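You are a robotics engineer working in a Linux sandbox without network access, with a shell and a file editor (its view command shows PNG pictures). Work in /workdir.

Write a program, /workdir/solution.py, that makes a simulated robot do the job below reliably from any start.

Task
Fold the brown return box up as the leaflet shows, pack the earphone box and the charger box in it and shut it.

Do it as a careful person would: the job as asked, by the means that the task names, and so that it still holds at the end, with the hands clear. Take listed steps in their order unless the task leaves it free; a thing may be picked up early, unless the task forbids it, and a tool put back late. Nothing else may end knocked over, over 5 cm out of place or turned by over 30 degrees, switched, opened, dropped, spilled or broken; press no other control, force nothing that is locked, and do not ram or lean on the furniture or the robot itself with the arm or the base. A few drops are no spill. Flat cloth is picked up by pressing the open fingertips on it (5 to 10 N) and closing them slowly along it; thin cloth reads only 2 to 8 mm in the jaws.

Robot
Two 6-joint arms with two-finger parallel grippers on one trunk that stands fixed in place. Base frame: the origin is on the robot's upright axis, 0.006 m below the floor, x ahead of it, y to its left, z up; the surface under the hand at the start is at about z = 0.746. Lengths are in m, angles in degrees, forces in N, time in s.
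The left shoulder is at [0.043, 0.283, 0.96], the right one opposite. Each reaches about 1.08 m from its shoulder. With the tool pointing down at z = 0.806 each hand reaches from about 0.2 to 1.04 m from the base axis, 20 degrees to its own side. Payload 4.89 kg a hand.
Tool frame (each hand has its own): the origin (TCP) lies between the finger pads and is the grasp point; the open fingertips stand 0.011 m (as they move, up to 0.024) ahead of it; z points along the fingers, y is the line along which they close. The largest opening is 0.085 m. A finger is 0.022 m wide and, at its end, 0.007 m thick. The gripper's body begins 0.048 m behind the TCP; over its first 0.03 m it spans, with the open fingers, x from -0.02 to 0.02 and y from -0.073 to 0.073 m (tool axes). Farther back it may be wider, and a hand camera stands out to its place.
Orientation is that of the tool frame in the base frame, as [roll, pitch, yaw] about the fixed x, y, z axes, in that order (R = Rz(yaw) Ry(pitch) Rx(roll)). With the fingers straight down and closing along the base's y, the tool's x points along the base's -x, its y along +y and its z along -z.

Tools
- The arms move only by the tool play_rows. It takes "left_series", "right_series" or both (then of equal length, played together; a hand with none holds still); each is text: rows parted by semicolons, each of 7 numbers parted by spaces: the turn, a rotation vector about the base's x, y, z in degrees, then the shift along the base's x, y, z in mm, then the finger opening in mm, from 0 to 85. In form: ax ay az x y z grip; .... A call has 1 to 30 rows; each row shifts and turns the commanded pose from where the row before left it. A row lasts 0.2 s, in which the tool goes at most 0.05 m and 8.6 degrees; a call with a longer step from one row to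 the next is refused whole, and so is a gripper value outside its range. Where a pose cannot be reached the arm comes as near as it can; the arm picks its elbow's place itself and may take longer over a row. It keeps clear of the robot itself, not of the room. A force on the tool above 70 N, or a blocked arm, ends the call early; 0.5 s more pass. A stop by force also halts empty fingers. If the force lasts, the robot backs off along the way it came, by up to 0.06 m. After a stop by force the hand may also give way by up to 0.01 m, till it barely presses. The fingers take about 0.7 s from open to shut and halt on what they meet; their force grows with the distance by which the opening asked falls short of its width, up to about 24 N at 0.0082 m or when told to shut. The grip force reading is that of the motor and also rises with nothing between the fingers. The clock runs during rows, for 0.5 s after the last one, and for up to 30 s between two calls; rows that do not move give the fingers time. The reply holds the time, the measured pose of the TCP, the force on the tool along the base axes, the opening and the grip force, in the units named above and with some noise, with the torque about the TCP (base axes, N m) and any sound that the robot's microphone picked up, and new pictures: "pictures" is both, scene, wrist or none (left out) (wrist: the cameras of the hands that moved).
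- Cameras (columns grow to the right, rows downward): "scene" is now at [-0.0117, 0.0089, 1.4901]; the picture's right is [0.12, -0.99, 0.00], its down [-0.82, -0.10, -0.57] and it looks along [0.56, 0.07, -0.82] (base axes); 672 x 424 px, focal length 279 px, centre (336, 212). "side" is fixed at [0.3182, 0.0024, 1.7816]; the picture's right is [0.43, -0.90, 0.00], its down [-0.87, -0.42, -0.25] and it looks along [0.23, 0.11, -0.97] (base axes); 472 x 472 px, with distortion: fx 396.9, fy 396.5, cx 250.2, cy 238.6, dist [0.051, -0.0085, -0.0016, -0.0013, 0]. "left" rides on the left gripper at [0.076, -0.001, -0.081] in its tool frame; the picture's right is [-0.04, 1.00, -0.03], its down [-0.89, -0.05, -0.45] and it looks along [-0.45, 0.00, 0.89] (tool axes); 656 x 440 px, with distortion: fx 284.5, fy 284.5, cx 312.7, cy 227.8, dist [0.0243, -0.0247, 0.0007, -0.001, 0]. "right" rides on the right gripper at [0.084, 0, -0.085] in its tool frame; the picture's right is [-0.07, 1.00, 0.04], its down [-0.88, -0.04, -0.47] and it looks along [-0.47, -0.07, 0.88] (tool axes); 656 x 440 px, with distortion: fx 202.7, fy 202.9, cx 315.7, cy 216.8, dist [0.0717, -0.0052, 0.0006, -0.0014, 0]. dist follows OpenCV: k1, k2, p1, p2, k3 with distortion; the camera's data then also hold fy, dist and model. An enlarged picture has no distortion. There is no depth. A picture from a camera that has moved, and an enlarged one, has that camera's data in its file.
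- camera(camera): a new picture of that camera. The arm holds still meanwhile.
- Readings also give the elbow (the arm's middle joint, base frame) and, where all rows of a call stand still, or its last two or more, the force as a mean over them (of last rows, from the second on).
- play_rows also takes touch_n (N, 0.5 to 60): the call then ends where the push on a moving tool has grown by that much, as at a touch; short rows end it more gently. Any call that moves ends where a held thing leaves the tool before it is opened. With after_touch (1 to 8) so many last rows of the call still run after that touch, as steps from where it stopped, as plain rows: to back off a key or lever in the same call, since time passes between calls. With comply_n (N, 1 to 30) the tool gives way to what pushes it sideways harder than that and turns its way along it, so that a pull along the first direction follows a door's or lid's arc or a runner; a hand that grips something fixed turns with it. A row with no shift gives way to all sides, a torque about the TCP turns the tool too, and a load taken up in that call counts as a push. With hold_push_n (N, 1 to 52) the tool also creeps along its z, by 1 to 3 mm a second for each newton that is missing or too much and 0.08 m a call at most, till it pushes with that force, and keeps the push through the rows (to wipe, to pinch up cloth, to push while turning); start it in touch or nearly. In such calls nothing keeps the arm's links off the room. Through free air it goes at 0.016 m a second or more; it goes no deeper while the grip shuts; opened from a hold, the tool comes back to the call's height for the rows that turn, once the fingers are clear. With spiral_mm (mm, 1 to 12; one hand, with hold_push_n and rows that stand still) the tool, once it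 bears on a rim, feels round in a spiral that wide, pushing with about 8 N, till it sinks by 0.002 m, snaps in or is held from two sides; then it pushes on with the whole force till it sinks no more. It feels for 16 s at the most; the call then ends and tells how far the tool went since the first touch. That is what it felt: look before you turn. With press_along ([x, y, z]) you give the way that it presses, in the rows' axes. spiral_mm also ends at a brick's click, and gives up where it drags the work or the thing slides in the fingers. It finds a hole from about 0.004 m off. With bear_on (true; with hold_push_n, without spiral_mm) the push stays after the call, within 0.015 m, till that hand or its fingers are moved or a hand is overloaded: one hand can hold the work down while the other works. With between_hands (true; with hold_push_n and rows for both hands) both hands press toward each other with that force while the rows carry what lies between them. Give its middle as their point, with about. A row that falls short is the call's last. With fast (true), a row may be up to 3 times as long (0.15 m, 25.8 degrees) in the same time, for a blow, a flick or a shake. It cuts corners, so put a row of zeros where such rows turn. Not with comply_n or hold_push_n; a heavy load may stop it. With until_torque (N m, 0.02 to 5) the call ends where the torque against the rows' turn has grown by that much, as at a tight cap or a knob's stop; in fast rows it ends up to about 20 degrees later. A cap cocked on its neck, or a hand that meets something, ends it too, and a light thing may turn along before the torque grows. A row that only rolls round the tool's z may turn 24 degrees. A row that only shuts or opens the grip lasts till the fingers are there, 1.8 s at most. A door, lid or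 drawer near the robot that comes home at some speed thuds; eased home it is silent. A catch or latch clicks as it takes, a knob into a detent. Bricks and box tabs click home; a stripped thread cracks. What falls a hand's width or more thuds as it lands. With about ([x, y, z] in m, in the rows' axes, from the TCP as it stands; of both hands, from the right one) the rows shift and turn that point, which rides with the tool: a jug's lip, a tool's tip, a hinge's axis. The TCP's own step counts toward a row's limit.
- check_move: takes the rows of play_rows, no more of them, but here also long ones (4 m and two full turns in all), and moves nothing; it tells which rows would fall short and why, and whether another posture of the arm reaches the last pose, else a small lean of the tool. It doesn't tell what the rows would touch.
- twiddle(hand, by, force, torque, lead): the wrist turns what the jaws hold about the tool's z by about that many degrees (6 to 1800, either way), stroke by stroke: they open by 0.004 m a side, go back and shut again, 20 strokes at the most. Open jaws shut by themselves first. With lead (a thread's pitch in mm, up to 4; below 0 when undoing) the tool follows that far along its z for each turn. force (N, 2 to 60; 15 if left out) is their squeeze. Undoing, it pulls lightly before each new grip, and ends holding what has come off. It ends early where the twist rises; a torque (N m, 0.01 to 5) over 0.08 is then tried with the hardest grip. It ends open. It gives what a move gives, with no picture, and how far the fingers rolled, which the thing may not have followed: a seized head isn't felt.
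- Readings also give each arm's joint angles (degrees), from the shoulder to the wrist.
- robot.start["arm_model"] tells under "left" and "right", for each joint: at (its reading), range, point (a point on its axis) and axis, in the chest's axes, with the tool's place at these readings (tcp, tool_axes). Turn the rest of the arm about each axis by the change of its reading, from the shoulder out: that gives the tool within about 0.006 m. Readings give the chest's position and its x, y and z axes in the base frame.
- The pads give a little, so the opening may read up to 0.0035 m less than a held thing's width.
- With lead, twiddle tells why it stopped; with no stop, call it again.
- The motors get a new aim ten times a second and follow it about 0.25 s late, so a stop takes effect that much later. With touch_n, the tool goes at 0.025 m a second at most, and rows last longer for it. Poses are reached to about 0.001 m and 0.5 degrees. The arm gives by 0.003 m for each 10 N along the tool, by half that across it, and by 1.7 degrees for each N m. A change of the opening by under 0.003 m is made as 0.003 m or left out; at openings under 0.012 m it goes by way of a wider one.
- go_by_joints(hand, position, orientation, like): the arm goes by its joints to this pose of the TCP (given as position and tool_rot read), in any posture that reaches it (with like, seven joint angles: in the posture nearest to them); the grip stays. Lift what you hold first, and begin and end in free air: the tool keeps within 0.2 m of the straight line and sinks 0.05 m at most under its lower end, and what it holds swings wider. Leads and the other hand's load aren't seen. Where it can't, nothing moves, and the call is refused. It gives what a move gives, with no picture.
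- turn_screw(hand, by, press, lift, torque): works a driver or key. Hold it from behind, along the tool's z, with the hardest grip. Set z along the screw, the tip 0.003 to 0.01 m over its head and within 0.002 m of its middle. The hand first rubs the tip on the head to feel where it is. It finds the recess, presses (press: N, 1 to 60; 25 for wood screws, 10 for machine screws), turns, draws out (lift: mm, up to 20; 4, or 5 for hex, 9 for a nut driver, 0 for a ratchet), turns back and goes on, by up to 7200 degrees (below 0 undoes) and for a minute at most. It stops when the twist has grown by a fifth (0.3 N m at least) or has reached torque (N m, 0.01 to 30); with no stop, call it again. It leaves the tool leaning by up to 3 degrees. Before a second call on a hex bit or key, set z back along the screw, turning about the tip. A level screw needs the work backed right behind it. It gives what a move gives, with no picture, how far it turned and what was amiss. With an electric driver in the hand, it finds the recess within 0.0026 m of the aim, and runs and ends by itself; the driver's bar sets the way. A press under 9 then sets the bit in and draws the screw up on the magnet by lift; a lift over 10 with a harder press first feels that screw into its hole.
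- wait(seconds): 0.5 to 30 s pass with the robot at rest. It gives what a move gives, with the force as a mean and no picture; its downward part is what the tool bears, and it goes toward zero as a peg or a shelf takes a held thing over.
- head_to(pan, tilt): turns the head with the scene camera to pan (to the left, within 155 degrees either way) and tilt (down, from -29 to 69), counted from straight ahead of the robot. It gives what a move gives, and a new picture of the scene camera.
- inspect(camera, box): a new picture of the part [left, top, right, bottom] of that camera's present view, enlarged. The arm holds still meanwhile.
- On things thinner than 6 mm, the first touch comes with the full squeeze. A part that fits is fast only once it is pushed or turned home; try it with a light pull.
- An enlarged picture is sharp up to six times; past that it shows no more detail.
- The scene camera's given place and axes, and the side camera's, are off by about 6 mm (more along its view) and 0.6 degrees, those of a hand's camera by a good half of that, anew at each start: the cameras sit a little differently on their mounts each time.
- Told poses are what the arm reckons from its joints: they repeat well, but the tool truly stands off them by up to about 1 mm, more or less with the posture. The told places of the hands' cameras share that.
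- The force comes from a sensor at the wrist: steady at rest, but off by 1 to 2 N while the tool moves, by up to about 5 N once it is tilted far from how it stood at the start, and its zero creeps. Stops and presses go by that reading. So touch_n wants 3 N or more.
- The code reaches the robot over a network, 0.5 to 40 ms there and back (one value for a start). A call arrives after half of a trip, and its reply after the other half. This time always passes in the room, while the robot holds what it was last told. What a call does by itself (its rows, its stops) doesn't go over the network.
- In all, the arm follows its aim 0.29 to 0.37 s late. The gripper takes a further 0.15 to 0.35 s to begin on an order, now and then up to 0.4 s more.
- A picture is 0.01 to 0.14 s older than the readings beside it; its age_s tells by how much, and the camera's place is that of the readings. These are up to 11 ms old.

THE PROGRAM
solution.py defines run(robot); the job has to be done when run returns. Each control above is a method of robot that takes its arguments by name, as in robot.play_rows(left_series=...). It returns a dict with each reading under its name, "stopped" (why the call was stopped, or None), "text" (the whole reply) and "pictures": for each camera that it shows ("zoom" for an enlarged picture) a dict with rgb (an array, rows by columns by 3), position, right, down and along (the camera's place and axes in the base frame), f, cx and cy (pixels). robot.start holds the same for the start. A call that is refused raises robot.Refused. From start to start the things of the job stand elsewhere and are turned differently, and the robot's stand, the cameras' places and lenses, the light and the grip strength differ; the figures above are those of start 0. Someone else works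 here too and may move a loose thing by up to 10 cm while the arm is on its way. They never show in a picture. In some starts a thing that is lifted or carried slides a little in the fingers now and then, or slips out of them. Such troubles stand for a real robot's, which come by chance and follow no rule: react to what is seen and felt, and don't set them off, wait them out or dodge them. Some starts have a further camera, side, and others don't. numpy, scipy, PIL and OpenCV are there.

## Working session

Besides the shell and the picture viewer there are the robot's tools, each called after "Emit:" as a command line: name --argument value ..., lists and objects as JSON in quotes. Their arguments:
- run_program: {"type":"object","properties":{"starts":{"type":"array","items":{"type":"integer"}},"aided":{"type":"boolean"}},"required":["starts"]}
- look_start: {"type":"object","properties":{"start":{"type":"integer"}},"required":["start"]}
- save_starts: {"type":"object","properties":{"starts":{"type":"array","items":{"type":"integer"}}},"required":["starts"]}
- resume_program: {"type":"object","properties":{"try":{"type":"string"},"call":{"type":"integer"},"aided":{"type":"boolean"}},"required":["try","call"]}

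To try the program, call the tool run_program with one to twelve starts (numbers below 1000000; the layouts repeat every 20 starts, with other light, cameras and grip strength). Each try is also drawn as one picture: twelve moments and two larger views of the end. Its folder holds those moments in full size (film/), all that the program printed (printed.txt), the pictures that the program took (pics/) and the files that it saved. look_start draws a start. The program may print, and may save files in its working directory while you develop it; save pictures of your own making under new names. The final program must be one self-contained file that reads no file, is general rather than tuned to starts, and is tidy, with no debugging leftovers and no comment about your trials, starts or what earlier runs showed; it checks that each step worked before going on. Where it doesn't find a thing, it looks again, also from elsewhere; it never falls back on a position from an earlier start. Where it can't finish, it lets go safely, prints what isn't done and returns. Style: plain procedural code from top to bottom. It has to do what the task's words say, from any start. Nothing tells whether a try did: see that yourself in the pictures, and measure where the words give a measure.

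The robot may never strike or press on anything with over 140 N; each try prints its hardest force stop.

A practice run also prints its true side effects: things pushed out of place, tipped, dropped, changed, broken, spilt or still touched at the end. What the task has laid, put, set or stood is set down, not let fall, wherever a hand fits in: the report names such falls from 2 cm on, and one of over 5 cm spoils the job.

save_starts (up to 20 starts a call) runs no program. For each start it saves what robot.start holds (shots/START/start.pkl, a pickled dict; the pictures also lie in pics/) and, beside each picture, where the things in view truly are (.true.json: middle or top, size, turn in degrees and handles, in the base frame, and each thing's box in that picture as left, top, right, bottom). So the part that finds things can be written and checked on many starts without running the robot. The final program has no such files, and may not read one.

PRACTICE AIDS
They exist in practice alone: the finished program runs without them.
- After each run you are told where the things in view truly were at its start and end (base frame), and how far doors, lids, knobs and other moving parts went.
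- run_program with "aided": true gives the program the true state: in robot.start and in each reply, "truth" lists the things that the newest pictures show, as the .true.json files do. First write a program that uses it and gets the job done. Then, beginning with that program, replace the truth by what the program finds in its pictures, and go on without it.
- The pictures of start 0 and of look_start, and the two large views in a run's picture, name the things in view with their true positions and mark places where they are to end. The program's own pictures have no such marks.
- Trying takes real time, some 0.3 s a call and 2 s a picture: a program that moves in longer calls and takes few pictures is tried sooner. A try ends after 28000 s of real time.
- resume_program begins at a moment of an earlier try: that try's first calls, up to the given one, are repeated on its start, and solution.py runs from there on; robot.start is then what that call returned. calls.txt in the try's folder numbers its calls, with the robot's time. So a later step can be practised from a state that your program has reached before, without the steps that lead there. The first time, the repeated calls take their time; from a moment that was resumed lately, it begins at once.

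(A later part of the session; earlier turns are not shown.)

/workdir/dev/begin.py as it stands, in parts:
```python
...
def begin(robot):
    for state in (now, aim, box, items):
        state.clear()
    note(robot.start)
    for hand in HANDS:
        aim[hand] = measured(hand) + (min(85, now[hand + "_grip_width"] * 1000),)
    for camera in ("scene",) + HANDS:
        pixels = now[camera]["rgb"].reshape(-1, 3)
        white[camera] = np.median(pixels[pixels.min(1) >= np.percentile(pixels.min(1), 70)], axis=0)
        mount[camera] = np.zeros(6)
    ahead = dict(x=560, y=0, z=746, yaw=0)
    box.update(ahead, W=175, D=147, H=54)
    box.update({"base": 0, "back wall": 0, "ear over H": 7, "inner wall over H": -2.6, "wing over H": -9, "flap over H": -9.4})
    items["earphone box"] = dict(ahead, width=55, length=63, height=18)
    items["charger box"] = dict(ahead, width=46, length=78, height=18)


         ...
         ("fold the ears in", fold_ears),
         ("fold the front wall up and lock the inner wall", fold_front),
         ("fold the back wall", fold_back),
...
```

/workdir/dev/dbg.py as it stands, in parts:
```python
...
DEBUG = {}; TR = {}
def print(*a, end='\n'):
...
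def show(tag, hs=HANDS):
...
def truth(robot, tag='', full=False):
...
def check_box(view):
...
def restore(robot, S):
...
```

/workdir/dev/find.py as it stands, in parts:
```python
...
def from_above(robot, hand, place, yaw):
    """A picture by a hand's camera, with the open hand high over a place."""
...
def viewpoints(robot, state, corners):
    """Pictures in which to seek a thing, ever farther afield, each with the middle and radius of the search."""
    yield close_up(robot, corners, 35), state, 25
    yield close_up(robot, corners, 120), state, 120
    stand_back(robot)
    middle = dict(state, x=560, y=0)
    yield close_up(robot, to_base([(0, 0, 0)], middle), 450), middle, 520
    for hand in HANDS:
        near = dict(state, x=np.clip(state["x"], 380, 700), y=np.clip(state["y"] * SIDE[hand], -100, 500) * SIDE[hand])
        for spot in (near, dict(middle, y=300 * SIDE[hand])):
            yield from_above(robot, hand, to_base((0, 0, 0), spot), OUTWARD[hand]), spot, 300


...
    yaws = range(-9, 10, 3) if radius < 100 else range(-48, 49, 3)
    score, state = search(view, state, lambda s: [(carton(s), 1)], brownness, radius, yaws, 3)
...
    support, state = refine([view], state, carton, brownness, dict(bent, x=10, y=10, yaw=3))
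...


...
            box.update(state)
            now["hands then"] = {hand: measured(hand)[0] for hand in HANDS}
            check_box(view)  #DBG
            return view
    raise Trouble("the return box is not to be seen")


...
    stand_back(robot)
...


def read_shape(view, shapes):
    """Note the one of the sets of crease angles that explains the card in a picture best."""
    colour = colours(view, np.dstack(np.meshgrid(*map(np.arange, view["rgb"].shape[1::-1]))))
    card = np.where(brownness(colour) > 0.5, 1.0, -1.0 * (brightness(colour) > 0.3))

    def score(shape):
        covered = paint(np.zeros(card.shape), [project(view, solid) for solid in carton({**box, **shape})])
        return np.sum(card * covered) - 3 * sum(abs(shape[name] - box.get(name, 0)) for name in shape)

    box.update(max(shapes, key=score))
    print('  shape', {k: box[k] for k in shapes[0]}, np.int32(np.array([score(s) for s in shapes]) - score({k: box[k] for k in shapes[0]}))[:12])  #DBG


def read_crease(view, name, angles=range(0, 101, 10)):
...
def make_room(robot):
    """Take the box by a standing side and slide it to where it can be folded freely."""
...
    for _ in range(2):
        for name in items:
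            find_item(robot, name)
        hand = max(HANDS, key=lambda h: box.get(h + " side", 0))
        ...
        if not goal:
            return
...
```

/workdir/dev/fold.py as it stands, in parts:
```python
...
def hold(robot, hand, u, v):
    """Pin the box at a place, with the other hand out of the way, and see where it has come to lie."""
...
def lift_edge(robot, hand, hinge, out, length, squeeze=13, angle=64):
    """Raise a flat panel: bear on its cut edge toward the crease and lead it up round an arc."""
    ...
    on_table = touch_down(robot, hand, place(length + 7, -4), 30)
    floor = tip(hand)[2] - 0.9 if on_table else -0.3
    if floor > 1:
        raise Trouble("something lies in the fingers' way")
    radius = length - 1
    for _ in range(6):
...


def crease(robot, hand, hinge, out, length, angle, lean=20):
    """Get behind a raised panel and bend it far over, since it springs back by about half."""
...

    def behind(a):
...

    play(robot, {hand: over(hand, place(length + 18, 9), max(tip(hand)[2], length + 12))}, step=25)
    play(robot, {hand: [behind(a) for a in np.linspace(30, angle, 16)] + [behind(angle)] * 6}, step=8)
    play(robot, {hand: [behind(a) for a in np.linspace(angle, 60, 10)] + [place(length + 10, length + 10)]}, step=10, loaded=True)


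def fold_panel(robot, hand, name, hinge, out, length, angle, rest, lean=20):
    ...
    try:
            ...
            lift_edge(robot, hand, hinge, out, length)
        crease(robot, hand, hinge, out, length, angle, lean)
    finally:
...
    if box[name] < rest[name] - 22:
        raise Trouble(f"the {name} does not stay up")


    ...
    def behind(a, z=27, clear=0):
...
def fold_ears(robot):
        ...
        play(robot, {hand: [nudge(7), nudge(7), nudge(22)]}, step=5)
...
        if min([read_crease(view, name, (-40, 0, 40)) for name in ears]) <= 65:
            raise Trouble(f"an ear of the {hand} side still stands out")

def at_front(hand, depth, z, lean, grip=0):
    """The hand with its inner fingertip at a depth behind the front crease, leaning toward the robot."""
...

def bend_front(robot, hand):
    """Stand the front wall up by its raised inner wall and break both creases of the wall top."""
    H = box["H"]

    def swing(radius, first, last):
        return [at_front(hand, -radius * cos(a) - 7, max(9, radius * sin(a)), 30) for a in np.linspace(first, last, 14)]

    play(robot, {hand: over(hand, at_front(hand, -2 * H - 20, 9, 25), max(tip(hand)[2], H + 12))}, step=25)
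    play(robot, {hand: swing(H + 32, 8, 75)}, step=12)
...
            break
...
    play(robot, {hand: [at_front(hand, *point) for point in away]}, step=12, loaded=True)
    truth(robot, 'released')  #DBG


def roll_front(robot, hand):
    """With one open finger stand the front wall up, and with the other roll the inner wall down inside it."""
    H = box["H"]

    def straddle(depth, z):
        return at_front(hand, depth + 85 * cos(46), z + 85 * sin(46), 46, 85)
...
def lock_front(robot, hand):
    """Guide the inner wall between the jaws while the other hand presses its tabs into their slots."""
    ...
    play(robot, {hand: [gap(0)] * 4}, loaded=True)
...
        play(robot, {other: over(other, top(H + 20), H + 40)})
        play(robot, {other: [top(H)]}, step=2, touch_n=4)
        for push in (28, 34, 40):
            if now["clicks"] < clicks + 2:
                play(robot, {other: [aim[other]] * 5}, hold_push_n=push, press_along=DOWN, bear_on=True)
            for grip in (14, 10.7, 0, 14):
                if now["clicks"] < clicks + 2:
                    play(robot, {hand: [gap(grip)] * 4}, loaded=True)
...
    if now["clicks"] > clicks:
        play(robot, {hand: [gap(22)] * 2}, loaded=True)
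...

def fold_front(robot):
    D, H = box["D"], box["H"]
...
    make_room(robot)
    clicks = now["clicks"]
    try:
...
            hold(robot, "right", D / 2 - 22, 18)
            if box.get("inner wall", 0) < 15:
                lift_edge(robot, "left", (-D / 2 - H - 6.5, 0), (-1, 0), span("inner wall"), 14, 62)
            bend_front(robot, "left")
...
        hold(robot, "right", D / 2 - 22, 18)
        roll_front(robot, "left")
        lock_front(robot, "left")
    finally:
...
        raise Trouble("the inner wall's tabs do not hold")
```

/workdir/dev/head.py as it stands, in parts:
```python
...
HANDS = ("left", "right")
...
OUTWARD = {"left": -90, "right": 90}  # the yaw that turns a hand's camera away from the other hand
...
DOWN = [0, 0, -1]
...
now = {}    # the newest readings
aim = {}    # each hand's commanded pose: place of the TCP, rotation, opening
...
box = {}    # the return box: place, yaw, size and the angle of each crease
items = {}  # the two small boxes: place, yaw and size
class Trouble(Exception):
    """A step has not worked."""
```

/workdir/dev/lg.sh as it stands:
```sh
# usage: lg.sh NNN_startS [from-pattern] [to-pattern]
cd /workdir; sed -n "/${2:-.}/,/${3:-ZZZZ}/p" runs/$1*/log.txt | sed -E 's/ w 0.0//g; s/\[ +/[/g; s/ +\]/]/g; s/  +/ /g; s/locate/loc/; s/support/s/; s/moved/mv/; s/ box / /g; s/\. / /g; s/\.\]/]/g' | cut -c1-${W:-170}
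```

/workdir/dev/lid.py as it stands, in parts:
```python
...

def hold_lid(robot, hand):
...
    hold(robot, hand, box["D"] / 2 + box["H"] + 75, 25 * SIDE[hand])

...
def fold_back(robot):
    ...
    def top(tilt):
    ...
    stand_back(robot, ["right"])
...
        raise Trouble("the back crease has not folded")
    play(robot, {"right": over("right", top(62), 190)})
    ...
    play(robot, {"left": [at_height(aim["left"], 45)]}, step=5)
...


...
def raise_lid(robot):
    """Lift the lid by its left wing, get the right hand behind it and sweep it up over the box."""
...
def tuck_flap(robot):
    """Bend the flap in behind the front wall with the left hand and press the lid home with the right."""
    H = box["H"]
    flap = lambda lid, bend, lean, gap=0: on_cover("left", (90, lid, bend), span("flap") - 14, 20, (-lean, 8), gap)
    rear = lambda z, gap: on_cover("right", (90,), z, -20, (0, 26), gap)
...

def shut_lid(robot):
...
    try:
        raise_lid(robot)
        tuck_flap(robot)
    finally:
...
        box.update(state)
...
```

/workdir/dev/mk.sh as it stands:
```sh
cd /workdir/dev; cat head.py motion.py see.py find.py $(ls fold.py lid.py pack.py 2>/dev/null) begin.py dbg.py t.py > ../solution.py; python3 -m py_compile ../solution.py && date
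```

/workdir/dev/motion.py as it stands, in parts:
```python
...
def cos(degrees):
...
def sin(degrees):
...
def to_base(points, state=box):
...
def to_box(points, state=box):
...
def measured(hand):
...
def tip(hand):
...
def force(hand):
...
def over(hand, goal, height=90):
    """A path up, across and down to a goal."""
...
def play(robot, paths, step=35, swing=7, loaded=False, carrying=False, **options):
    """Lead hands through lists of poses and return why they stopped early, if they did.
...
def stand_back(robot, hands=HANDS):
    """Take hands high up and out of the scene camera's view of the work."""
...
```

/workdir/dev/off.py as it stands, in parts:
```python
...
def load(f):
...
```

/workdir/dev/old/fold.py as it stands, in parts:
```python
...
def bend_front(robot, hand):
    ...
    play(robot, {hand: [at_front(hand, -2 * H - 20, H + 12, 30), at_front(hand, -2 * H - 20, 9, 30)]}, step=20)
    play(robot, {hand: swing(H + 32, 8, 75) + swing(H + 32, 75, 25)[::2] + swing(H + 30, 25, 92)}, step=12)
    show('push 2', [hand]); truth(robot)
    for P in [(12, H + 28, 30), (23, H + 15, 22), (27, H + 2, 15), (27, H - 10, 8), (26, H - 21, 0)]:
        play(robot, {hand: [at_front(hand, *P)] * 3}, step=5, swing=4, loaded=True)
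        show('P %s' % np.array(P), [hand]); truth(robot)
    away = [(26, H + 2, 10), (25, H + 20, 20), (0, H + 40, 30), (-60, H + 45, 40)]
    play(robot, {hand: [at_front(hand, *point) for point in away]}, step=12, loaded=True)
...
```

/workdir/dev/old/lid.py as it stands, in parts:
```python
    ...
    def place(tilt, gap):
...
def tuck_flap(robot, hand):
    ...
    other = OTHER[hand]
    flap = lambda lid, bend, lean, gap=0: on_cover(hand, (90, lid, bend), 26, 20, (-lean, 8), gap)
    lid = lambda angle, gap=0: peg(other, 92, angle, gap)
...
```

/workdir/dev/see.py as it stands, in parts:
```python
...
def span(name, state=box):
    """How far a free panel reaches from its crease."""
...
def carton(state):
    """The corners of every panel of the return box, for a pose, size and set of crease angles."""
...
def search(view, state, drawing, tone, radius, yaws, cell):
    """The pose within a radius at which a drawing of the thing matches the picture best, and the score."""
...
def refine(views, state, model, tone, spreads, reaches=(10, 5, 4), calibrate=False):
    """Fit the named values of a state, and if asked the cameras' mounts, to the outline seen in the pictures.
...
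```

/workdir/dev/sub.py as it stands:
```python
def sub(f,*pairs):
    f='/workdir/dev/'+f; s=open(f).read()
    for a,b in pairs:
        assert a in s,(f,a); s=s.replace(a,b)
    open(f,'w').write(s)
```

```bash
cd /workdir && python3 - <<'E'
import sys; sys.path.insert(0,'dev')
from sub import sub
s=open('dev/find.py').read()
a=s.index('def locate(robot):'); b=s.index('def read_shape')
s=s[:a]+'''def fit_carton(view, state, radius):
    """The return box's pose and crease angles as a picture shows them, and how well they fit."""
    yaws = range(-9, 10, 3) if radius < 100 else range(-48, 49, 3)
    score, state = search(view, state, lambda s: [(carton(s), 1)], brownness, radius, yaws, 3)
    if score < 0.55:
        return 0, state
    bent = {name: 4 for name in state if name.endswith(("base", "side", "ear", "wall", "lid", "wing", "flap")) and state[name]}
    support, state = refine([view], state, carton, brownness, dict(bent, x=10, y=10, yaw=3))
    print('%.2f/%.2f' % (score, support), end=' ')  #DBG
    return score * support, state


def locate(robot, shapes=({},)):
    """Find where the return box stands, and which of some sets of crease angles it has. Returns the picture."""
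    corners = np.vstack([solid for shape in shapes for solid in carton({**box, **shape})])
    for view, state, radius in viewpoints(robot, dict(box), corners):
        print('  loc', radius, end=' ')  #DBG
        fit, state = max((fit_carton(view, {**state, **shape}, radius) for shape in shapes), key=lambda pair: pair[0])
        if fit > 0.6:
            print('mv', to_box(to_base((0, 0, 0), state))[:2], '%.1f' % (state['yaw'] - box['yaw']), end=' ')  #DBG
            box.update(state)
            now["hands then"] = {hand: measured(hand)[0] for hand in HANDS}
            check_box(view)  #DBG
            return view
    raise Trouble("the return box is not to be seen")


def review(robot, shapes=({},)):
    """Take both hands away, so that the tray stands flat, and look at the box."""
    stand_back(robot)
    box.update({"base": 0, "back wall": box["base"] + box["back wall"]})
    return locate(robot, shapes)


'''+s[b:]
open('dev/find.py','w').write(s)
sub('find.py',('''    stand_back(robot)
    locate(robot)
    for _ in range(2):''','''    review(robot)
    for _ in range(2):'''),('''        stand_back(robot)
        locate(robot)
''','''        review(robot)
'''))
sub('begin.py',('box.update({"ear over H": 7,','box.update({"base": 0, "back wall": 0, "ear over H": 7,'))
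sub('pack.py',('''    stand_back(robot)
    locate(robot)
''','''    review(robot)
'''))
sub('fold.py',
('''        crease(robot, hand, hinge, out, length, angle, lean)
        box.update(rest)
    finally:
        stand_back(robot)
        read_crease(locate(robot), name)''','''        crease(robot, hand, hinge, out, length, angle, lean)
    finally:
        read_crease(review(robot, [rest, {name: 35}, {name: 0}]), name)'''),
('''        stand_back(robot)
        view = locate(robot)
''','''        view = review(robot)
'''),
('''    play(robot, {hand: swing(H + 32, 8, 75) + swing(H + 32, 75, 25)[::2] + swing(H + 30, 25, 92)}, step=12)
    down = [(12, H + 28, 30), (23, H + 15, 22), (27, H + 2, 15), (27, H - 10, 8), (26, H - 21, 0)]
    play(robot, {hand: [at_front(hand, *point) for point in down for _ in range(3)]}, step=5, swing=4, loaded=True)
    show('bent'); truth(robot)  #DBG
    away = [(26, H + 2, 10), (25, H + 20, 20), (0, H + 40, 30), (-60, H + 45, 40)]
''','''    play(robot, {hand: swing(H + 32, 8, 75)}, step=12)
    show('pass 1', [hand]); truth(robot)  #DBG
    play(robot, {hand: swing(H + 32, 75, 8)[::2] + swing(H - 10, 12, 90) + swing(H - 10, 90, 90)[:5]}, step=12)
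    show('pass 2', [hand]); truth(robot)  #DBG
    play(robot, {hand: swing(H - 10, 90, 35)[::2] + swing(H + 26, 35, 92)}, step=12)
    show('pass 3', [hand]); truth(robot)  #DBG
    for point in (12, H + 26, 30), (23, H + 15, 22), (27, H + 2, 15), (27, H - 7, 10), (27, H - 14, 5):
        play(robot, {hand: [at_front(hand, *point)] * 3}, step=5, swing=4, loaded=True)
        show('bent', [hand]); truth(robot)  #DBG
        if np.linalg.norm(force(hand)) > 12:
            break
    away = [(26, H + 8, 12), (25, H + 20, 20), (0, H + 40, 30), (-60, H + 45, 40)]
'''))
s=open('dev/fold.py').read()
a=s.index('def fold_front(robot):')
s=s[:a]+'''def fold_front(robot):
    D, H = box["D"], box["H"]
    shapes = [dict(zip(("front wall", "wall top", "inner wall"), angles))
              for angles in ((90, 90, 90), (48, 40, 35), (46, 4, 66), (25, 2, 70), (0, 0, 30), (0, 0, 0))]
    make_room(robot)
    clicks = now["clicks"]
    try:
        if box.get("front wall", 0) < 33:
            hold(robot, "right", D / 2 - 22, 18)
            if box.get("inner wall", 0) < 15:
                lift_edge(robot, "left", (-D / 2 - H - 6.5, 0), (-1, 0), span("inner wall"), 14, 62)
            bend_front(robot, "left")
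            review(robot, shapes)
        if box["front wall"] < 33:
            raise Trouble("the front wall does not stay up")
        hold(robot, "right", D / 2 - 22, 18)
        roll_front(robot, "left")
        lock_front(robot, "left")
    finally:
        review(robot, shapes)
    if now["clicks"] == clicks or box["front wall"] < 75:
        raise Trouble("the inner wall's tabs do not hold")
'''
open('dev/fold.py','w').write(s)
sub('fold.py',('''    play(robot, {other: over(other, top(H + 20), H + 40)})
    play(robot, {other: [top(H)]}, step=2, touch_n=4)
    for push in (28, 34, 40):
        if now["clicks"] < clicks + 2:
            play(robot, {other: [aim[other]] * 5}, hold_push_n=push, press_along=DOWN, bear_on=True)
        for grip in (14, 10.7, 0, 14):
            if now["clicks"] < clicks + 2:
                play(robot, {hand: [gap(grip)] * 4}, loaded=True)
                print('  lock', push, grip)  #DBG
''','''    if now[hand + "_grip_width"] < 0.016:
        play(robot, {other: over(other, top(H + 20), H + 40)})
        play(robot, {other: [top(H)]}, step=2, touch_n=4)
        for push in (28, 34, 40):
            if now["clicks"] < clicks + 2:
                play(robot, {other: [aim[other]] * 5}, hold_push_n=push, press_along=DOWN, bear_on=True)
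            for grip in (14, 10.7, 0, 14):
                if now["clicks"] < clicks + 2:
                    play(robot, {hand: [gap(grip)] * 4}, loaded=True)
                    print('  lock', push, grip, end='')  #DBG
'''))
sub('lid.py',('''def hold_lid(robot, hand):
''','''def hold_lid(robot, hand):
    """Pin the lid flat, which tips the tray up by as much as the back crease is bent."""
    box.update({"base": box["base"] + box["back wall"], "back wall": 0})
'''),('''    box["base"] = 42
    if read_crease(locate(robot), "base") < 20:
        box["base"] = 0
''','''    if read_crease(locate(robot, [{"base": 40}, {"base": 0}]), "base") < 20:
'''),('''    stand_back(robot)
    box.update({"base": 0, "back wall": 5})
    locate(robot)
''','''    review(robot, [{"back wall": 5}, {"back wall": 25}])
'''),
('''(90, lid, bend), 26, 20,''','''(90, lid, bend), span("flap") - 14, 20,'''))
s=open('dev/lid.py').read()
a=s.index('def shut_lid(robot):')
s=s[:a]+'''def shut_lid(robot):
    shapes = [{"back wall": back, "lid": lid, "flap": 90 if lid > 70 else 58}
              for back, lid in ((88, 91), (86, 79), (85, 64), (85, 48), (65, 35), (45, 25), (45, 1), (20, 1))]
    try:
        raise_lid(robot)
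        tuck_flap(robot)
    finally:
        front = review(robot, shapes)
        side = from_above(robot, "left", to_base((0, 230, 0)), box["yaw"] + OUTWARD["left"])
        read_shape(side, shapes)
        support, state = refine([front, side], box, carton, brownness, {"x": 5, "y": 5, "yaw": 2, "back wall": 8, "lid": 8})
        box.update(state)
        print('  side %.2f' % support, end=' '); check_box(side)  #DBG
    if box["back wall"] + box["lid"] < 175:
        raise Trouble("the lid does not stay shut")
'''
open('dev/lid.py','w').write(s)
E
cat > dev/res.py <<'E'
# usage: res.py RUN_startS step [last]   -> t.py that resumes after that step
import sys,pickle,re,numpy as np,os
if len(sys.argv)<2: open('/workdir/dev/t.py','w').write(''); os.system('sh /workdir/dev/mk.sh'); sys.exit()
out='\n\nSTATES = []\n'
last=int(os.environ.get('LAST',99))
for spec in sys.argv[1:]:
    run,step=spec.split(':'); d='/workdir/runs/'+run
    S=pickle.load(open(f'{d}/step{step}.pkl','rb')); S.pop('TR')
    def plain(x): return {k:plain(v) for k,v in x.items()} if isinstance(x,dict) else np.round(np.asarray(x,float),3).tolist()
    t=re.findall(r'SAVED step%s t=([\d.]+)'%step,open(d+'/log.txt').read())[-1]
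    calls=[l.split() for l in open(d+'/calls.txt')]; n=[c[0] for c in calls if float(c[1])<=float(t)+.05][-1]
    print(run,'call',n); out+=f'STATES.append(({t}, {int(step)+1}, {plain(S)}))\n'
out+=f'''def begin(robot):
    t = robot.wait(seconds=0.5)['t']
    _, first, S = min(STATES, key=lambda s: abs(s[0] + .6 - t))
    DEBUG.update(first=first, last={last}); restore(robot, S)
'''
open('/workdir/dev/t.py','w').write(out); os.system('sh /workdir/dev/mk.sh')
E
python3 dev/res.py
```

```text
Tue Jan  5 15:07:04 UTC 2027
```

Emit:
run_program --starts '[8,17,3]' --aided true

```text
start 8: the program ran to its end; ended at 461 s after 218 calls; force stops 0; side effects: none; picture: runs/038_start8/film.png
truly, at the start (base frame, m): brown return box middle [0.469, 0.06, 0.737], turned -125.0 degrees; earphone box middle [0.514, 0.327, 0.745], turned -156.0 degrees; brown return box inside top [0.471, 0.059, 0.739], turned -125.0 degrees; charger box middle [0.463, -0.217, 0.744], turned 28.0 degrees; brown return box right lid wing middle [0.585, -0.149, 0.737], turned to 0.0 degrees (shut 90.0, open 0.0); brown return box right back ear middle [0.489, -0.096, 0.737], turned to 0.0 degrees (shut 90.0, open 0.0); brown return box left front ear middle [0.449, 0.217, 0.737], turned to -0.0 degrees (shut 90.0, open 0.0); brown return box lid middle [0.643, -0.059, 0.737], turned to 0.0 degrees (shut 90.0, open 0.0); brown return box left side middle [0.536, 0.157, 0.737], turned to -0.0 degrees (shut 90.0, open 0.0); brown return box back wall middle [0.558, -0.001, 0.737], turned to -0.0 degrees (shut 90.0, open 0.0); brown return box right side middle [0.402, -0.037, 0.737], turned to -0.0 degrees (shut 90.0, open 0.0); brown return box lid flap middle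 [0.724, -0.115, 0.737], turned to 0.0 degrees (shut 90.0, open 0.0); brown return box front wall middle [0.38, 0.122, 0.737], turned to -0.0 degrees (shut 90.0, open 0.0); brown return box wall top middle [0.353, 0.14, 0.737], turned to -0.0 degrees (shut 90.0, open 0.0); brown return box inner wall middle [0.327, 0.158, 0.737], turned to 0.0 degrees (shut 90.0, open 0.0); brown return box left back ear middle [0.622, 0.098, 0.737], turned to 0.0 degrees (shut 90.0, open 0.0)
truly, at the end (base frame, m): brown return box middle [0.499, 0.007, 0.737], turned -90.0 degrees; earphone box middle [0.514, 0.327, 0.745], turned -156.0 degrees; brown return box inside top [0.501, 0.008, 0.739], turned -90.0 degrees; charger box middle [0.463, -0.217, 0.744], turned 28.0 degrees; teal t-shirt middle [0.574, -0.553, 0.776], its own corners (two of the hem, then the upper outer ends) [[0.566, -0.517, 0.741], [0.55, -0.539, 0.741], [0.584, -0.627, 0.741], [0.519, -0.446, 0.741]], the middle of its top edge [0.609, -0.502, 0.743], 19% lying open; returns basket middle [0.57, -0.546, 0.758], turned -97.0 degrees; green lead middle [0.472, 0.616, 0.738]; green plug middle [0.608, 0.579, 0.741], turned -83.0 degrees; brown return box left side middle [0.499, 0.097, 0.766], turned to 88.3 degrees (shut 90.0, open 0.0); brown return box right side middle [0.5, -0.081, 0.766], turned to 89.0 degrees (shut 90.0, open 0.0); brown return box left front ear middle [0.42, 0.067, 0.767], turned to 83.3 degrees (shut 90.0, open 0.0); green plug middle [0.591, 0.65, 0.741], turned -99.0 degrees; brown return box right front ear middle [0.421, -0.052, 0.767], turned to 83.7 degrees (shut 90.0, open 0.0)
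truly, parts that move: brown return box right lid wing turns from 90 (shut) to 0 (open) degrees: 0 at the start, 0 to 0 on the way, 0 at the end; brown return box right back ear turns from 90 (shut) to 0 (open) degrees: 0 at the start, -76.1 to 162.4 on the way, 87.3 at the end; brown return box left front ear turns from 90 (shut) to 0 (open) degrees: -0 at the start, -76.2 to 154.9 on the way, 83.3 at the end; brown return box lid turns from 90 (shut) to 0 (open) degrees: 0 at the start, 0 to 0.2 on the way, -0 at the end; brown return box left side turns from 90 (shut) to 0 (open) degrees: -0 at the start, -0 to 160.5 on the way, 88.3 at the end; brown return box back wall turns from 90 (shut) to 0 (open) degrees: -0 at the start, -0.3 to -0 on the way, 0 at the end; brown return box right side turns from 90 (shut) to 0 (open) degrees: -0 at the start, -0 to 160.6 on the way, 89 at the end; brown return box lid flap turns from 90 (shut) to 0 (open) degrees: 0 at the start, 0 to 0 on the way, 0 at the end

start 17: the program ran to its end; ended at 460 s after 223 calls; force stops 1, the hardest at 78 N; side effects: none; picture: runs/038_start17/film.png
truly, at the start (base frame, m): brown return box middle [0.506, -0.069, 0.751], turned -124.0 degrees; earphone box middle [0.501, 0.235, 0.759], turned 0.0 degrees; brown return box inside top [0.507, -0.07, 0.753], turned -124.0 degrees; charger box middle [0.399, -0.236, 0.759], turned -144.0 degrees; leaflet middle [0.955, 0.19, 0.882], turned -89.0 degrees; brown return box lid flap middle [0.738, -0.227, 0.751], turned to 0.0 degrees (shut 90.0, open 0.0); brown return box right lid wing middle [0.605, -0.268, 0.751], turned to 0.0 degrees (shut 90.0, open 0.0); brown return box lid middle [0.664,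 -0.177, 0.751], turned to 0.0 degrees (shut 90.0, open 0.0); brown return box right back ear middle [0.519, -0.222, 0.751], turned to 0.0 degrees (shut 90.0, open 0.0); green plug middle [0.642, 0.575, 0.755], turned -87.0 degrees; brown return box back wall middle [0.587, -0.124, 0.751], turned to -0.0 degrees (shut 90.0, open 0.0); brown return box left lid wing middle [0.728, -0.089, 0.751], turned to 0.0 degrees (shut 90.0, open 0.0); brown return box left side middle [0.573, 0.03, 0.751], turned to 0.0 degrees (shut 90.0, open 0.0); brown return box left front ear middle [0.489, 0.087, 0.751], turned to -0.0 degrees (shut 90.0, open 0.0); teal t-shirt middle [0.587, -0.621, 0.789], its own corners (two of the hem, then the upper outer ends) [[0.579, -0.586, 0.755], [0.562, -0.608, 0.755], [0.596, -0.696, 0.754], [0.531, -0.515, 0.754]], the middle of its top edge [0.621, -0.571, 0.757], 19% lying open; folded orange t-shirt middle [0.869, -0.633, 0.81], turned -97.0 degrees
truly, at the end (base frame, m): brown return box middle [0.53, -0.022, 0.751], turned -90.0 degrees; earphone box middle [0.501, 0.235, 0.759], turned 0.0 degrees; brown return box inside top [0.532, -0.022, 0.753], turned -90.0 degrees; charger box middle [0.399, -0.236, 0.759], turned -144.0 degrees; green lead middle [0.502, 0.578, 0.752]; teal t-shirt middle [0.587, -0.621, 0.789], its own corners (two of the hem, then the upper outer ends) [[0.579, -0.586, 0.755], [0.562, -0.608, 0.755], [0.596, -0.696, 0.754], [0.531, -0.515, 0.754]], the middle of its top edge [0.621, -0.571, 0.757], 19% lying open; returns basket middle [0.583, -0.615, 0.771], turned -97.0 degrees; brown return box right side middle [0.53, -0.118, 0.776], turned to 84.7 degrees (shut 90.0, open 0.0); brown return box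 right front ear middle [0.456, -0.087, 0.779], turned to 82.8 degrees (shut 90.0, open 0.0); green plug middle [0.642, 0.575, 0.755], turned -87.0 degrees; green plug middle [0.6, 0.663, 0.755], turned -51.0 degrees; brown return box left side middle [0.53, 0.075, 0.776], turned to 83.3 degrees (shut 90.0, open 0.0); brown return box left front ear middle [0.457, 0.044, 0.78], turned to 83.9 degrees (shut 90.0, open 0.0); brown return box right back ear middle [0.602, -0.09, 0.779], turned to 85.9 degrees (shut 90.0, open 0.0); brown return box inner wall middle [0.386, -0.022, 0.778], turned to 44.6 degrees (shut 90.0, open 0.0)
truly, parts that move: brown return box lid flap turns from 90 (shut) to 0 (open) degrees: 0 at the start, 0 to 0 on the way, 0 at the end; brown return box right lid wing turns from 90 (shut) to 0 (open) degrees: 0 at the start, 0 to 0 on the way, 0 at the end; brown return box lid turns from 90 (shut) to 0 (open) degrees: 0 at the start, 0 to 0.2 on the way, -0 at the end; brown return box right back ear turns from 90 (shut) to 0 (open) degrees: 0 at the start, -74.4 to 159.5 on the way, 85.9 at the end; brown return box back wall turns from 90 (shut) to 0 (open) degrees: -0 at the start, -0.3 to -0 on the way, 0 at the end; brown return box left lid wing turns from 90 (shut) to 0 (open) degrees: 0 at the start, 0 to 0 on the way, 0 at the end; brown return box left side turns from 90 (shut) to 0 (open) degrees: 0 at the start, 0 to 158.7 on the way, 83.3 at the end; brown return box left front ear turns from 90 (shut) to 0 (open) degrees: -0 at the start, -70.8 to 155.8 on the way, 83.9 at the end

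start 3: the program ran to its end; ended at 429 s after 210 calls; force stops 0; side effects: none; picture: runs/038_start3/film.png
truly, at the start (base frame, m): brown return box middle [0.443, -0.049, 0.746], turned -118.0 degrees; earphone box middle [0.479, 0.231, 0.753], turned 74.0 degrees; brown return box inside top [0.445, -0.05, 0.748], turned -118.0 degrees; charger box middle [0.388, -0.266, 0.754], turned 51.0 degrees; leaflet middle [0.869, 0.286, 0.878], turned -94.0 degrees; brown return box right lid wing middle [0.577, -0.245, 0.746], turned to 0.0 degrees (shut 90.0, open 0.0); brown return box right back ear middle [0.478, -0.205, 0.746], turned to 0.0 degrees (shut 90.0, open 0.0); brown return box lid middle [0.626, -0.147, 0.746], turned to 0.0 degrees (shut 90.0, open 0.0); brown return box left side middle [0.501, 0.058, 0.746], turned to -0.0 degrees (shut 90.0, open 0.0); brown return box lid flap middle [0.711, -0.192, 0.746], turned to 0.0 degrees (shut 90.0, open 0.0); brown return box left back ear middle [0.592, 0.009, 0.746], turned to 0.0 degrees (shut 90.0, open 0.0); brown return box back wall middle [0.537, -0.099, 0.746], turned to -0.0 degrees (shut 90.0, open 0.0); brown return box left front ear middle [0.407, 0.108, 0.746], turned to -0.0 degrees (shut 90.0, open 0.0); brown return box right side middle [0.386, -0.156, 0.746], turned to -0.0 degrees (shut 90.0, open 0.0); teal t-shirt middle [0.596, -0.601, 0.785], its own corners (two of the hem, then the upper outer ends) [[0.585, -0.567, 0.75], [0.57, -0.59, 0.75], [0.611, -0.675, 0.75], [0.532, -0.499, 0.75]], the middle of its top edge [0.627, -0.548, 0.752], 19% lying open; brown return box left lid wing middle [0.681, -0.051, 0.746], turned to 0.0 degrees (shut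 90.0, open 0.0)
truly, at the end (base frame, m): brown return box middle [0.509, -0.033, 0.746], turned -90.0 degrees; earphone box middle [0.479, 0.231, 0.753], turned 74.0 degrees; brown return box inside top [0.511, -0.033, 0.748], turned -90.0 degrees; charger box middle [0.388, -0.266, 0.754], turned 51.0 degrees; green plug middle [0.51, 0.534, 0.75], turned -113.0 degrees; green lead middle [0.405, 0.6, 0.747]; teal t-shirt middle [0.596, -0.601, 0.785], its own corners (two of the hem, then the upper outer ends) [[0.585, -0.567, 0.75], [0.57, -0.59, 0.75], [0.611, -0.675, 0.75], [0.532, -0.499, 0.75]], the middle of its top edge [0.627, -0.548, 0.752], 19% lying open; green plug middle [0.544, 0.591, 0.75], turned -106.0 degrees; returns basket middle [0.591, -0.595, 0.767], turned -92.0 degrees; brown return box right side middle [0.509, -0.127, 0.774], turned to 87.4 degrees (shut 90.0, open 0.0); brown return box right front ear middle [0.431, -0.096, 0.776], turned to 83.6 degrees (shut 90.0, open 0.0); black plug middle [0.524, 0.685, 0.749], turned -92.0 degrees; brown return box right back ear middle [0.585, -0.098, 0.776], turned to 86.8 degrees (shut 90.0, open 0.0); black lead middle [0.401, 0.729, 0.747]; brown return box left side middle [0.509, 0.062, 0.774], turned to 86.4 degrees (shut 90.0, open 0.0); brown return box inner wall middle [0.354, -0.032, 0.778], turned to 48.0 degrees (shut 90.0, open 0.0)
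truly, parts that move: brown return box right lid wing turns from 90 (shut) to 0 (open) degrees: 0 at the start, 0 to 0.1 on the way, 0.1 at the end; brown return box right back ear turns from 90 (shut) to 0 (open) degrees: 0 at the start, -75.2 to 161.6 on the way, 86.8 at the end; brown return box lid turns from 90 (shut) to 0 (open) degrees: 0 at the start, 0 to 0 on the way, -0 at the end; brown return box left side turns from 90 (shut) to 0 (open) degrees: -0 at the start, -0 to 159.8 on the way, 86.4 at the end; brown return box lid flap turns from 90 (shut) to 0 (open) degrees: 0 at the start, 0 to 0 on the way, 0 at the end; brown return box left back ear turns from 90 (shut) to 0 (open) degrees: 0 at the start, -73.9 to 161.2 on the way, 86.6 at the end; brown return box back wall turns from 90 (shut) to 0 (open) degrees: -0 at the start, -0.1 to 0.1 on the way, 0 at the end; brown return box left front ear turns from 90 (shut) to 0 (open) degrees: -0 at the start, -74.3 to 155.4 on the way, 83.5 at the end
```

```bash
cd /workdir && for s in 8 17; do W=210 sh dev/lg.sh 038_start$s "SAVED step2" | grep -v "find " | head -48; done; grep -h "room" runs/038_*/log.txt
```

```text
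SAVED step2 t=282.5
 loc 25 0.98/1.00 mv [-0 -0] 0.0 => T [0.9 0.5 -0.1] -1 0 | est ls=89 rs=89
room: cost 5 at 458 42 5 -> 4 at 460 40 4
 loc 25 0.87/0.91 mv [0.2 0.1] 0.0 => T [1.7 0.3 -0.1] -1 0 rbe=88 rfe=84 | est ls=89 rs=89
squeeze -1.0 floor -0.3 t=304 | l [-212.2 0.2 -4.1] err [-6.7 0.2 -3.8] F [-21.9 -3.9 -4.4]
arc t=309 | l [-175.3 0 47.7] err [0.5 0.1 -0.5] F [-0.6 0.4 0.2]
 loc 25 0.87/0.83 0.89/0.66 0.89/0.66 0.92/0.71 0.97/0.84 0.98/1.00 mv [-0.4 -0.5] 0.0 => T [0.9 -0.3 -0.1] -1 0 | est ls=89 rs=89
TROUBLE the edge has slipped off the fingertip
 T [0.9 -0.3 -0.1] -1 0 
 loc 25 0.98/1.00 mv [0 0] -0.0 => T [0.9 -0.3 -0.1] -1 0 | est ls=89 rs=89
room: cost 5 at 458 42 5 -> 2 at 460 40 0
 loc 25 0.87/0.90 mv [0.2 0.1] 0.0 => T [1.7 0.5 -0.1] -1 0 | est ls=89 rs=89
squeeze -6.4 floor -2.8 t=348 | l [-203.4 -0.1 -0.4] err [-3.5 -0.1 2.4] F [-12.9 -0.8 10.2]
arc t=353 | l [-176.4 0.1 45.6] err [-2.8 0.2 4.6] F [-15 1.2 15.3]
 TEXT t=357 left hand out of reach, approached as far as the arm can: row 8 (row 8: the arm would meet the robot's body; short by 0.01 m and 0.0 degrees)
pass 1 t=361 | l [-109.3 29.9 88.2] err [-0.1 -0.1 0.5] F [-2.8 1.9 1.1]
 T [16.3 -1.1 -0.1] -1 0 fw=34 iw=55 wt=14
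pass 2 t=370 | l [-85.6 29.8 49.6] err [-0.2 -0.3 0.6] F [-1.9 0.7 2.7]
 T [54.2 -4.1 -0.1] -3 0 fw=2 iw=90 wt=8
pass 3 t=375 | l [-82.1 29.9 83.4] err [0.6 -0.2 -1.5] F [-0.7 2.5 0]
 T [54.2 -4.1 -0.1] -3 0 fw=8 iw=48 wt=0
bent t=377 | l [-65.7 30.4 83.8] err [0.9 0.3 -1.1] F [-0.8 2.7 -0.5]
 T [54.2 -4.1 -0.1] -3 0 
bent t=379 | l [-54.9 30.5 72.7] err [0.7 0.5 -1.2] F [-0.3 2.1 0.3]
 T [53.2 -4 -0.1] -3 0 
bent t=380 | l [-51.1 30.7 60.1] err [0.3 0.7 -0.8] F [-0.2 1 0.7]
 T [53.2 -4 -0.1] -3 0 
bent t=382 | l [-50.8 30.3 50.7] err [0.9 0.3 -1.2] F [-0.5 1 0.5]
 T [53.2 -4 -0.1] -3 0 
bent t=384 | l [-51.1 30.6 43.8] err [0.6 0.6 -1.1] F [-0.5 0 1]
 T [53.2 -4 -0.1] -3 0 
 T released [53.3 -3 -0.1] -3 0 
 loc 25 0.90/0.71 0.92/0.64 0.92/0.56 0.94/0.81 0.88/0.73 0.86/0.73 mv [49.4 -3.7] -2.4 => T [2.8 -0.1 -0.1] -0 0 | est ls=88 rs=88 fw=-9 iw=68
 loc 25 0.91/0.73 0.92/0.67 0.92/0.67 0.95/0.69 0.93/0.76 0.92/0.76 mv [1.7 -0.5] 0.1 => T [1.1 0.3 -0.1] -0 0 | est ls=88 rs=89 iw=30
TROUBLE the front wall does not stay up
 T [1.1 0.3 -0.1] -0 0 
 loc 25 0.93/0.76 mv [-0.1 0.1] -0.0 => T [1.1 0.3 -0.1] -0 0 | est ls=88 rs=89 iw=30
room: cost 57 at 512 43 2 -> 0 at 510 20 0
slid t=406 | r [11.5 -89.3 17.9] err [1.5 -0.5 -0.1] F [0.1 0.1 0.3] w 2.9
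 loc 25 0.94/0.74 mv [-0.1 -1] 0.0 => T [1.1 0 -0.1] -0 0 | est ls=88 rs=89 iw=30
room: cost 57 at 510 19 0 -> 0 at 500 10 0
slid t=418 | r [10.9 -89.6 17.8] err [1.1 -0.7 -0.2] F [-0.2 0 -0.5] w 2.9
 loc 25 0.95/0.75 mv [-0.6 -1.4] 0.2 => T [0.6 0.4 -0.1] -0 0 | est ls=88 rs=89 iw=31
 loc 25 0.83/0.64 loc 120 0.83/0.66 loc 520 0.95/0.74 mv [-0.3 -0.1] 0.0 => T [0.9 -0.5 -0.1] -0 0 | est ls=89 rs=88 iw=31
 loc 25 0.91/0.72 0.93/0.67 0.93/0.67 0.96/0.70 0.95/0.77 0.93/0.75 mv [-0.1 -0.7] 0.0 => T [1 0.1 -0.1] -0 0 | est ls=88 rs=89 iw=30
TROUBLE the has mv away
 T [1 0.1 -0.1] -0 0 
 loc 25 0.95/0.77 mv [0 -0.1] 0.0 => T [1 0.2 -0.1] -0 0 | est ls=88 rs=89 iw=31
SAVED step2 t=280.1
 loc 25 0.98/0.99 mv [0 -0] -0.0 => T [0.1 -0.6 -0.3] -0 0 | est ls=83 rs=85
room: cost 0 at 501 -17 0 -> 0 at 500 -10 0
 loc 25 0.86/0.90 mv [0.2 0.2] 0.1 => T [-0 -0.8 -0.3] -0 0 lbe=87 | est ls=83 rs=85
squeeze -5.1 floor -1.4 t=304 | l [-183.1 -0.1 -0.2] err [-3.2 -0.1 1.2] F [-13 -0.2 5]
arc t=310 | l [-160 -0 40.4] err [-3.3 -0 3.3] F [-12.6 2.5 9.4]
pass 1 t=317 | l [-101.8 29.6 79.9] err [-0.5 -0.3 0.2] F [-3.5 0 0.6]
 T [7.5 -0.6 -0.3] -0 0 fw=39 iw=48 wt=18
 STOPPED t=321 stopped in row 17 (left hand): the force on the tool passed its limit at 78 N (the readings are from after the stop); the commanded pose is now the measured one
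pass 2 t=321 | l [-149.8 29.7 37.2] err [0 0 0] F [-4.8 0.1 5]
 T [8.5 -0.6 -0.3] -0 0 fw=0 iw=59 wt=5
pass 3 t=328 | l [-76.8 30.3 74.9] err [0.6 0.5 -1.5] F [-0.5 -0.5 -1.2]
 T [11.5 0.4 -0.3] -1 0 fw=12
bent t=330 | l [-61.2 30.3 75.1] err [-0.1 0.5 -1.3] F [-0.7 -1 -1.2]
 T [11.5 0.4 -0.3] -1 0 
bent t=332 | l [-49.7 30.5 63.8] err [0.5 0.6 -1.6] F [-0.5 -0.3 -1]
 T [11.5 0.4 -0.3] -1 0 
bent t=333 | l [-45.6 30.3 52] err [0.5 0.4 -0.5] F [0.1 -1 -0.5]
 T [11.5 0.4 -0.3] -1 0 
bent t=335 | l [-45.8 30.2 42.8] err [0.3 0.2 -0.7] F [-0.1 -0.3 -0.6]
 T [11.5 0.4 -0.3] -1 0 
bent t=336 | l [-45.1 30.3 35.2] err [1.1 0.4 -1.3] F [-0 -0.8 -0.5]
 T [10.5 0.4 -0.3] -1 0 
 T released [10.5 0.4 -0.3] -1 0 
 loc 25 0.93/0.73 0.94/0.65 0.95/0.63 0.97/0.99 0.93/0.74 0.91/0.74 mv [10.6 0.5] -1.6 => T [-0.1 -0.1 -0.3] 0 0 | est ls=83 rs=85 fw=11 iw=69
 loc 25 0.93/0.71 0.95/0.65 0.95/0.64 0.98/1.00 0.94/0.74 0.92/0.74 mv [-0.2 0] 0.0 => T [0 -0.2 -0.3] 0 0 | est ls=83 rs=85 fw=11 iw=69
TROUBLE the front wall does not stay up
 T [0 -0.2 -0.3] 0 0 
 loc 25 0.98/1.00 mv [-0.1 -0.1] -0.0 => T [0.1 -0.1 -0.3] 0 0 | est ls=83 rs=85 fw=11 iw=68
room: cost 83 at 513 -17 -1 -> 3 at 530 -20 0
slid t=358 | r [10.9 -95.5 18.2] err [1 -1 0.2] F [0.3 -0.6 0.4] w 2.7
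 loc 25 0.98/1.00 mv [0.6 -0.5] 0.0 => T [0.4 -0.5 -0.3] -0 0 | est ls=83 rs=85 fw=10 iw=66
room: cost 2 at 531 -21 0 -> 0 at 510 -10 0
 loc 25 0.85/0.91 mv [-0.2 0] 0.1 => T [0.6 -0.5 -0.3] -0 0 | est ls=83 rs=85 fw=11 iw=66
pass 1 t=385 | l [-101.2 30.5 78.9] err [0.2 0.6 -0.8] F [-0.8 -0.3 -1.1]
 T [0.6 -0.5 -0.3] -0 0 fw=10
pass 2 t=393 | l [-80.5 29.9 41] err [-0.6 -0.1 0.5] F [-1.5 -0.7 -1.4]
 T [0.6 -0.5 -0.3] -0 0 fw=7 iw=48 wt=3
pass 3 t=398 | l [-76.9 29.9 76.4] err [0.3 -0 -0.1] F [-0.8 -1 -1.4]
 T [0.6 -0.5 -0.3] -0 0 iw=44
bent t=400 | l [-60.8 30.3 76.5] err [0.1 0.3 -0] F [-0.7 -0.6 -0.9]
 T [0.6 -0.5 -0.3] -0 0 
bent t=402 | l [-49.3 30.1 65.6] err [0.6 0.2 0] F [-0.5 -0.7 -1.1]
 T [0.6 -0.5 -0.3] -0 0 
bent t=404 | l [-45.4 29.2 53] err [0.4 -0.7 0.5] F [-0.2 -0.7 -1.1]
 T [0.6 -0.5 -0.3] -0 0 
bent t=405 | l [-45.8 29.5 43.6] err [0.1 -0.4 0] F [-0.9 -0.1 -0.7]
 T [0.6 -0.5 -0.3] -0 0 
room: cost 750 at 505 -69 -35 -> 0 at 500 -20 0
room: cost 0 at 500 -19 0 -> 0 at 500 -10 0
room: cost 0 at 501 -17 0 -> 0 at 500 -10 0
room: cost 83 at 513 -17 -1 -> 3 at 530 -20 0
room: cost 2 at 531 -21 0 -> 0 at 510 -10 0
room: cost 2 at 530 -21 0 -> 0 at 510 -10 0
room: cost 2 at 530 -21 0 -> 0 at 510 -10 0
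room: cost 197 at 441 -51 -29 -> 1 at 470 -30 0
room: cost 1 at 469 -29 0 -> 1 at 470 -30 0
room: cost 1 at 469 -26 0 -> 1 at 470 -30 0
room: cost 22 at 521 -32 -2 -> 1 at 510 -30 0
room: cost 1 at 510 -31 0 -> 1 at 510 -30 0
room: cost 1 at 510 -31 0 -> 1 at 510 -30 0
room: cost 1 at 509 -32 0 -> 1 at 500 -30 0
room: cost 146 at 467 60 -35 -> 4 at 460 40 4
room: cost 4 at 460 39 4 -> 3 at 460 30 0
room: cost 5 at 458 42 5 -> 4 at 460 40 4
room: cost 5 at 458 42 5 -> 2 at 460 40 0
room: cost 57 at 512 43 2 -> 0 at 510 20 0
room: cost 57 at 510 19 0 -> 0 at 500 10 0
room: cost 0 at 499 8 0 -> 0 at 500 0 0
```

```bash
cd /workdir && python3 - <<'E'
import sys; sys.path.insert(0,'dev')
from sub import sub
s=open('dev/fold.py').read()
a=s.index('def bend_front'); b=s.index('def roll_front')
s=s[:a]+'''def bend_front(robot, hand):
    """Stand the front wall up by its raised inner wall; then, from farther out, bend the inner wall over."""
    H = box["H"]

    def swing(first, last, count=14):
        return [at_front(hand, -(H + r) * cos(a) - 7, (H + r) * sin(a), 30) for r, a in np.linspace(first, last, count)]

    play(robot, {hand: over(hand, at_front(hand, -2 * H - 22, 3, 15), max(tip(hand)[2], H + 25))}, step=25)
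    truth(robot, 'lifted')  #DBG
    play(robot, {hand: [at_front(hand, -2 * H - 8, 3, 18), at_front(hand, -H - 28, 6, 30)]}, step=6)
    show('under', [hand]); truth(robot)  #DBG
    play(robot, {hand: swing((18, 8), (13, 95))}, step=12, loaded=True)
    show('pass 1', [hand]); truth(robot)  #DBG
    play(robot, {hand: swing((13, 95), (13, 35), 7) + swing((28, 35), (28, 92))}, step=12)
    show('pass 2', [hand]); truth(robot)  #DBG
    for point in (12, H + 27, 30), (23, H + 15, 22), (26, H + 7, 18), (27, H, 14), (27, H - 7, 10), (27, H - 14, 5):
        play(robot, {hand: [at_front(hand, *point)] * 3}, step=5, swing=4, loaded=True)
        show('bent', [hand]); truth(robot)  #DBG
        resistance = np.linalg.norm(force(hand))
        if resistance > 12:
            break
    away = [(26, H + 8, 12), (25, H + 20, 20), (0, H + 40, 30), (-60, H + 45, 40)]
    play(robot, {hand: [at_front(hand, *point) for point in away]}, step=12, loaded=True)
    truth(robot, 'released')  #DBG
    if resistance < 2.5:
        raise Trouble("the inner wall has slipped off the fingertip")


'''+s[b:]
a=s.index('def fold_front(robot):')
s=s[:a]+'''def review_front(robot):
    shapes = ((90, 90, 90), (48, 40, 35), (46, 4, 66), (32, 4, 50), (18, 2, 65), (8, 0, 48), (0, 0, 28), (0, 0, 0))
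    review(robot, [dict(zip(("front wall", "wall top", "inner wall"), angles)) for angles in shapes])


def fold_front(robot):
    D, H = box["D"], box["H"]
    make_room(robot)
    hold(robot, "right", D / 2 - 22, 18)
    try:
        if box.get("inner wall", 0) < 15:
            lift_edge(robot, "left", (-D / 2 - H - 6.5, 0), (-1, 0), span("inner wall"), 14, 66)
        bend_front(robot, "left")
    finally:
        review_front(robot)
    if box["front wall"] < 30:
        raise Trouble("the front wall does not stay up")


def fold_inner_wall(robot):
    if box["front wall"] < 30:
        fold_front(robot)
    clicks = now["clicks"]
    make_room(robot)
    hold(robot, "right", box["D"] / 2 - 22, 18)
    try:
        roll_front(robot, "left")
        lock_front(robot, "left")
    finally:
        review_front(robot)
    if now["clicks"] == clicks or box["front wall"] < 75:
        raise Trouble("the inner wall's tabs do not hold")
'''
open('dev/fold.py','w').write(s)
sub('fold.py',('''    floor = tip(hand)[2] - 0.9 if on_table else -0.3
    if floor > 1:
        raise Trouble("something lies in the fingers' way")
''','''    floor = tip(hand)[2] - 0.9 if on_table and tip(hand)[2] > -1.5 else 0
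    if floor > 1:
        raise Trouble("something lies in the fingers' way")
    play(robot, {hand: [place(length + 7, floor)] * 2})
'''),
('''    play(robot, {hand: over(hand, place(length + 18, 9), max(tip(hand)[2], length + 12))}, step=25)
    play(robot, {hand: [behind(a) for''','''    low = 2 + 6 * sin(lean)  # so that the edge meets the finger's smooth back
    play(robot, {hand: over(hand, place(length + 18, low), max(tip(hand)[2], length + 12))}, step=25)
    play(robot, {hand: [place(length - 3, low)] + [behind(a) for'''))
sub('begin.py',('''("fold the front wall up and lock the inner wall", fold_front),''','''("fold the front wall up", fold_front),
         ("fold the inner wall down and lock it", fold_inner_wall),'''))
E
python3 dev/res.py 038_start8:2 038_start17:2 038_start3:2
```

```text
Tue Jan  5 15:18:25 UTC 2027
038_start8 call 118
038_start17 call 115
038_start3 call 117
```

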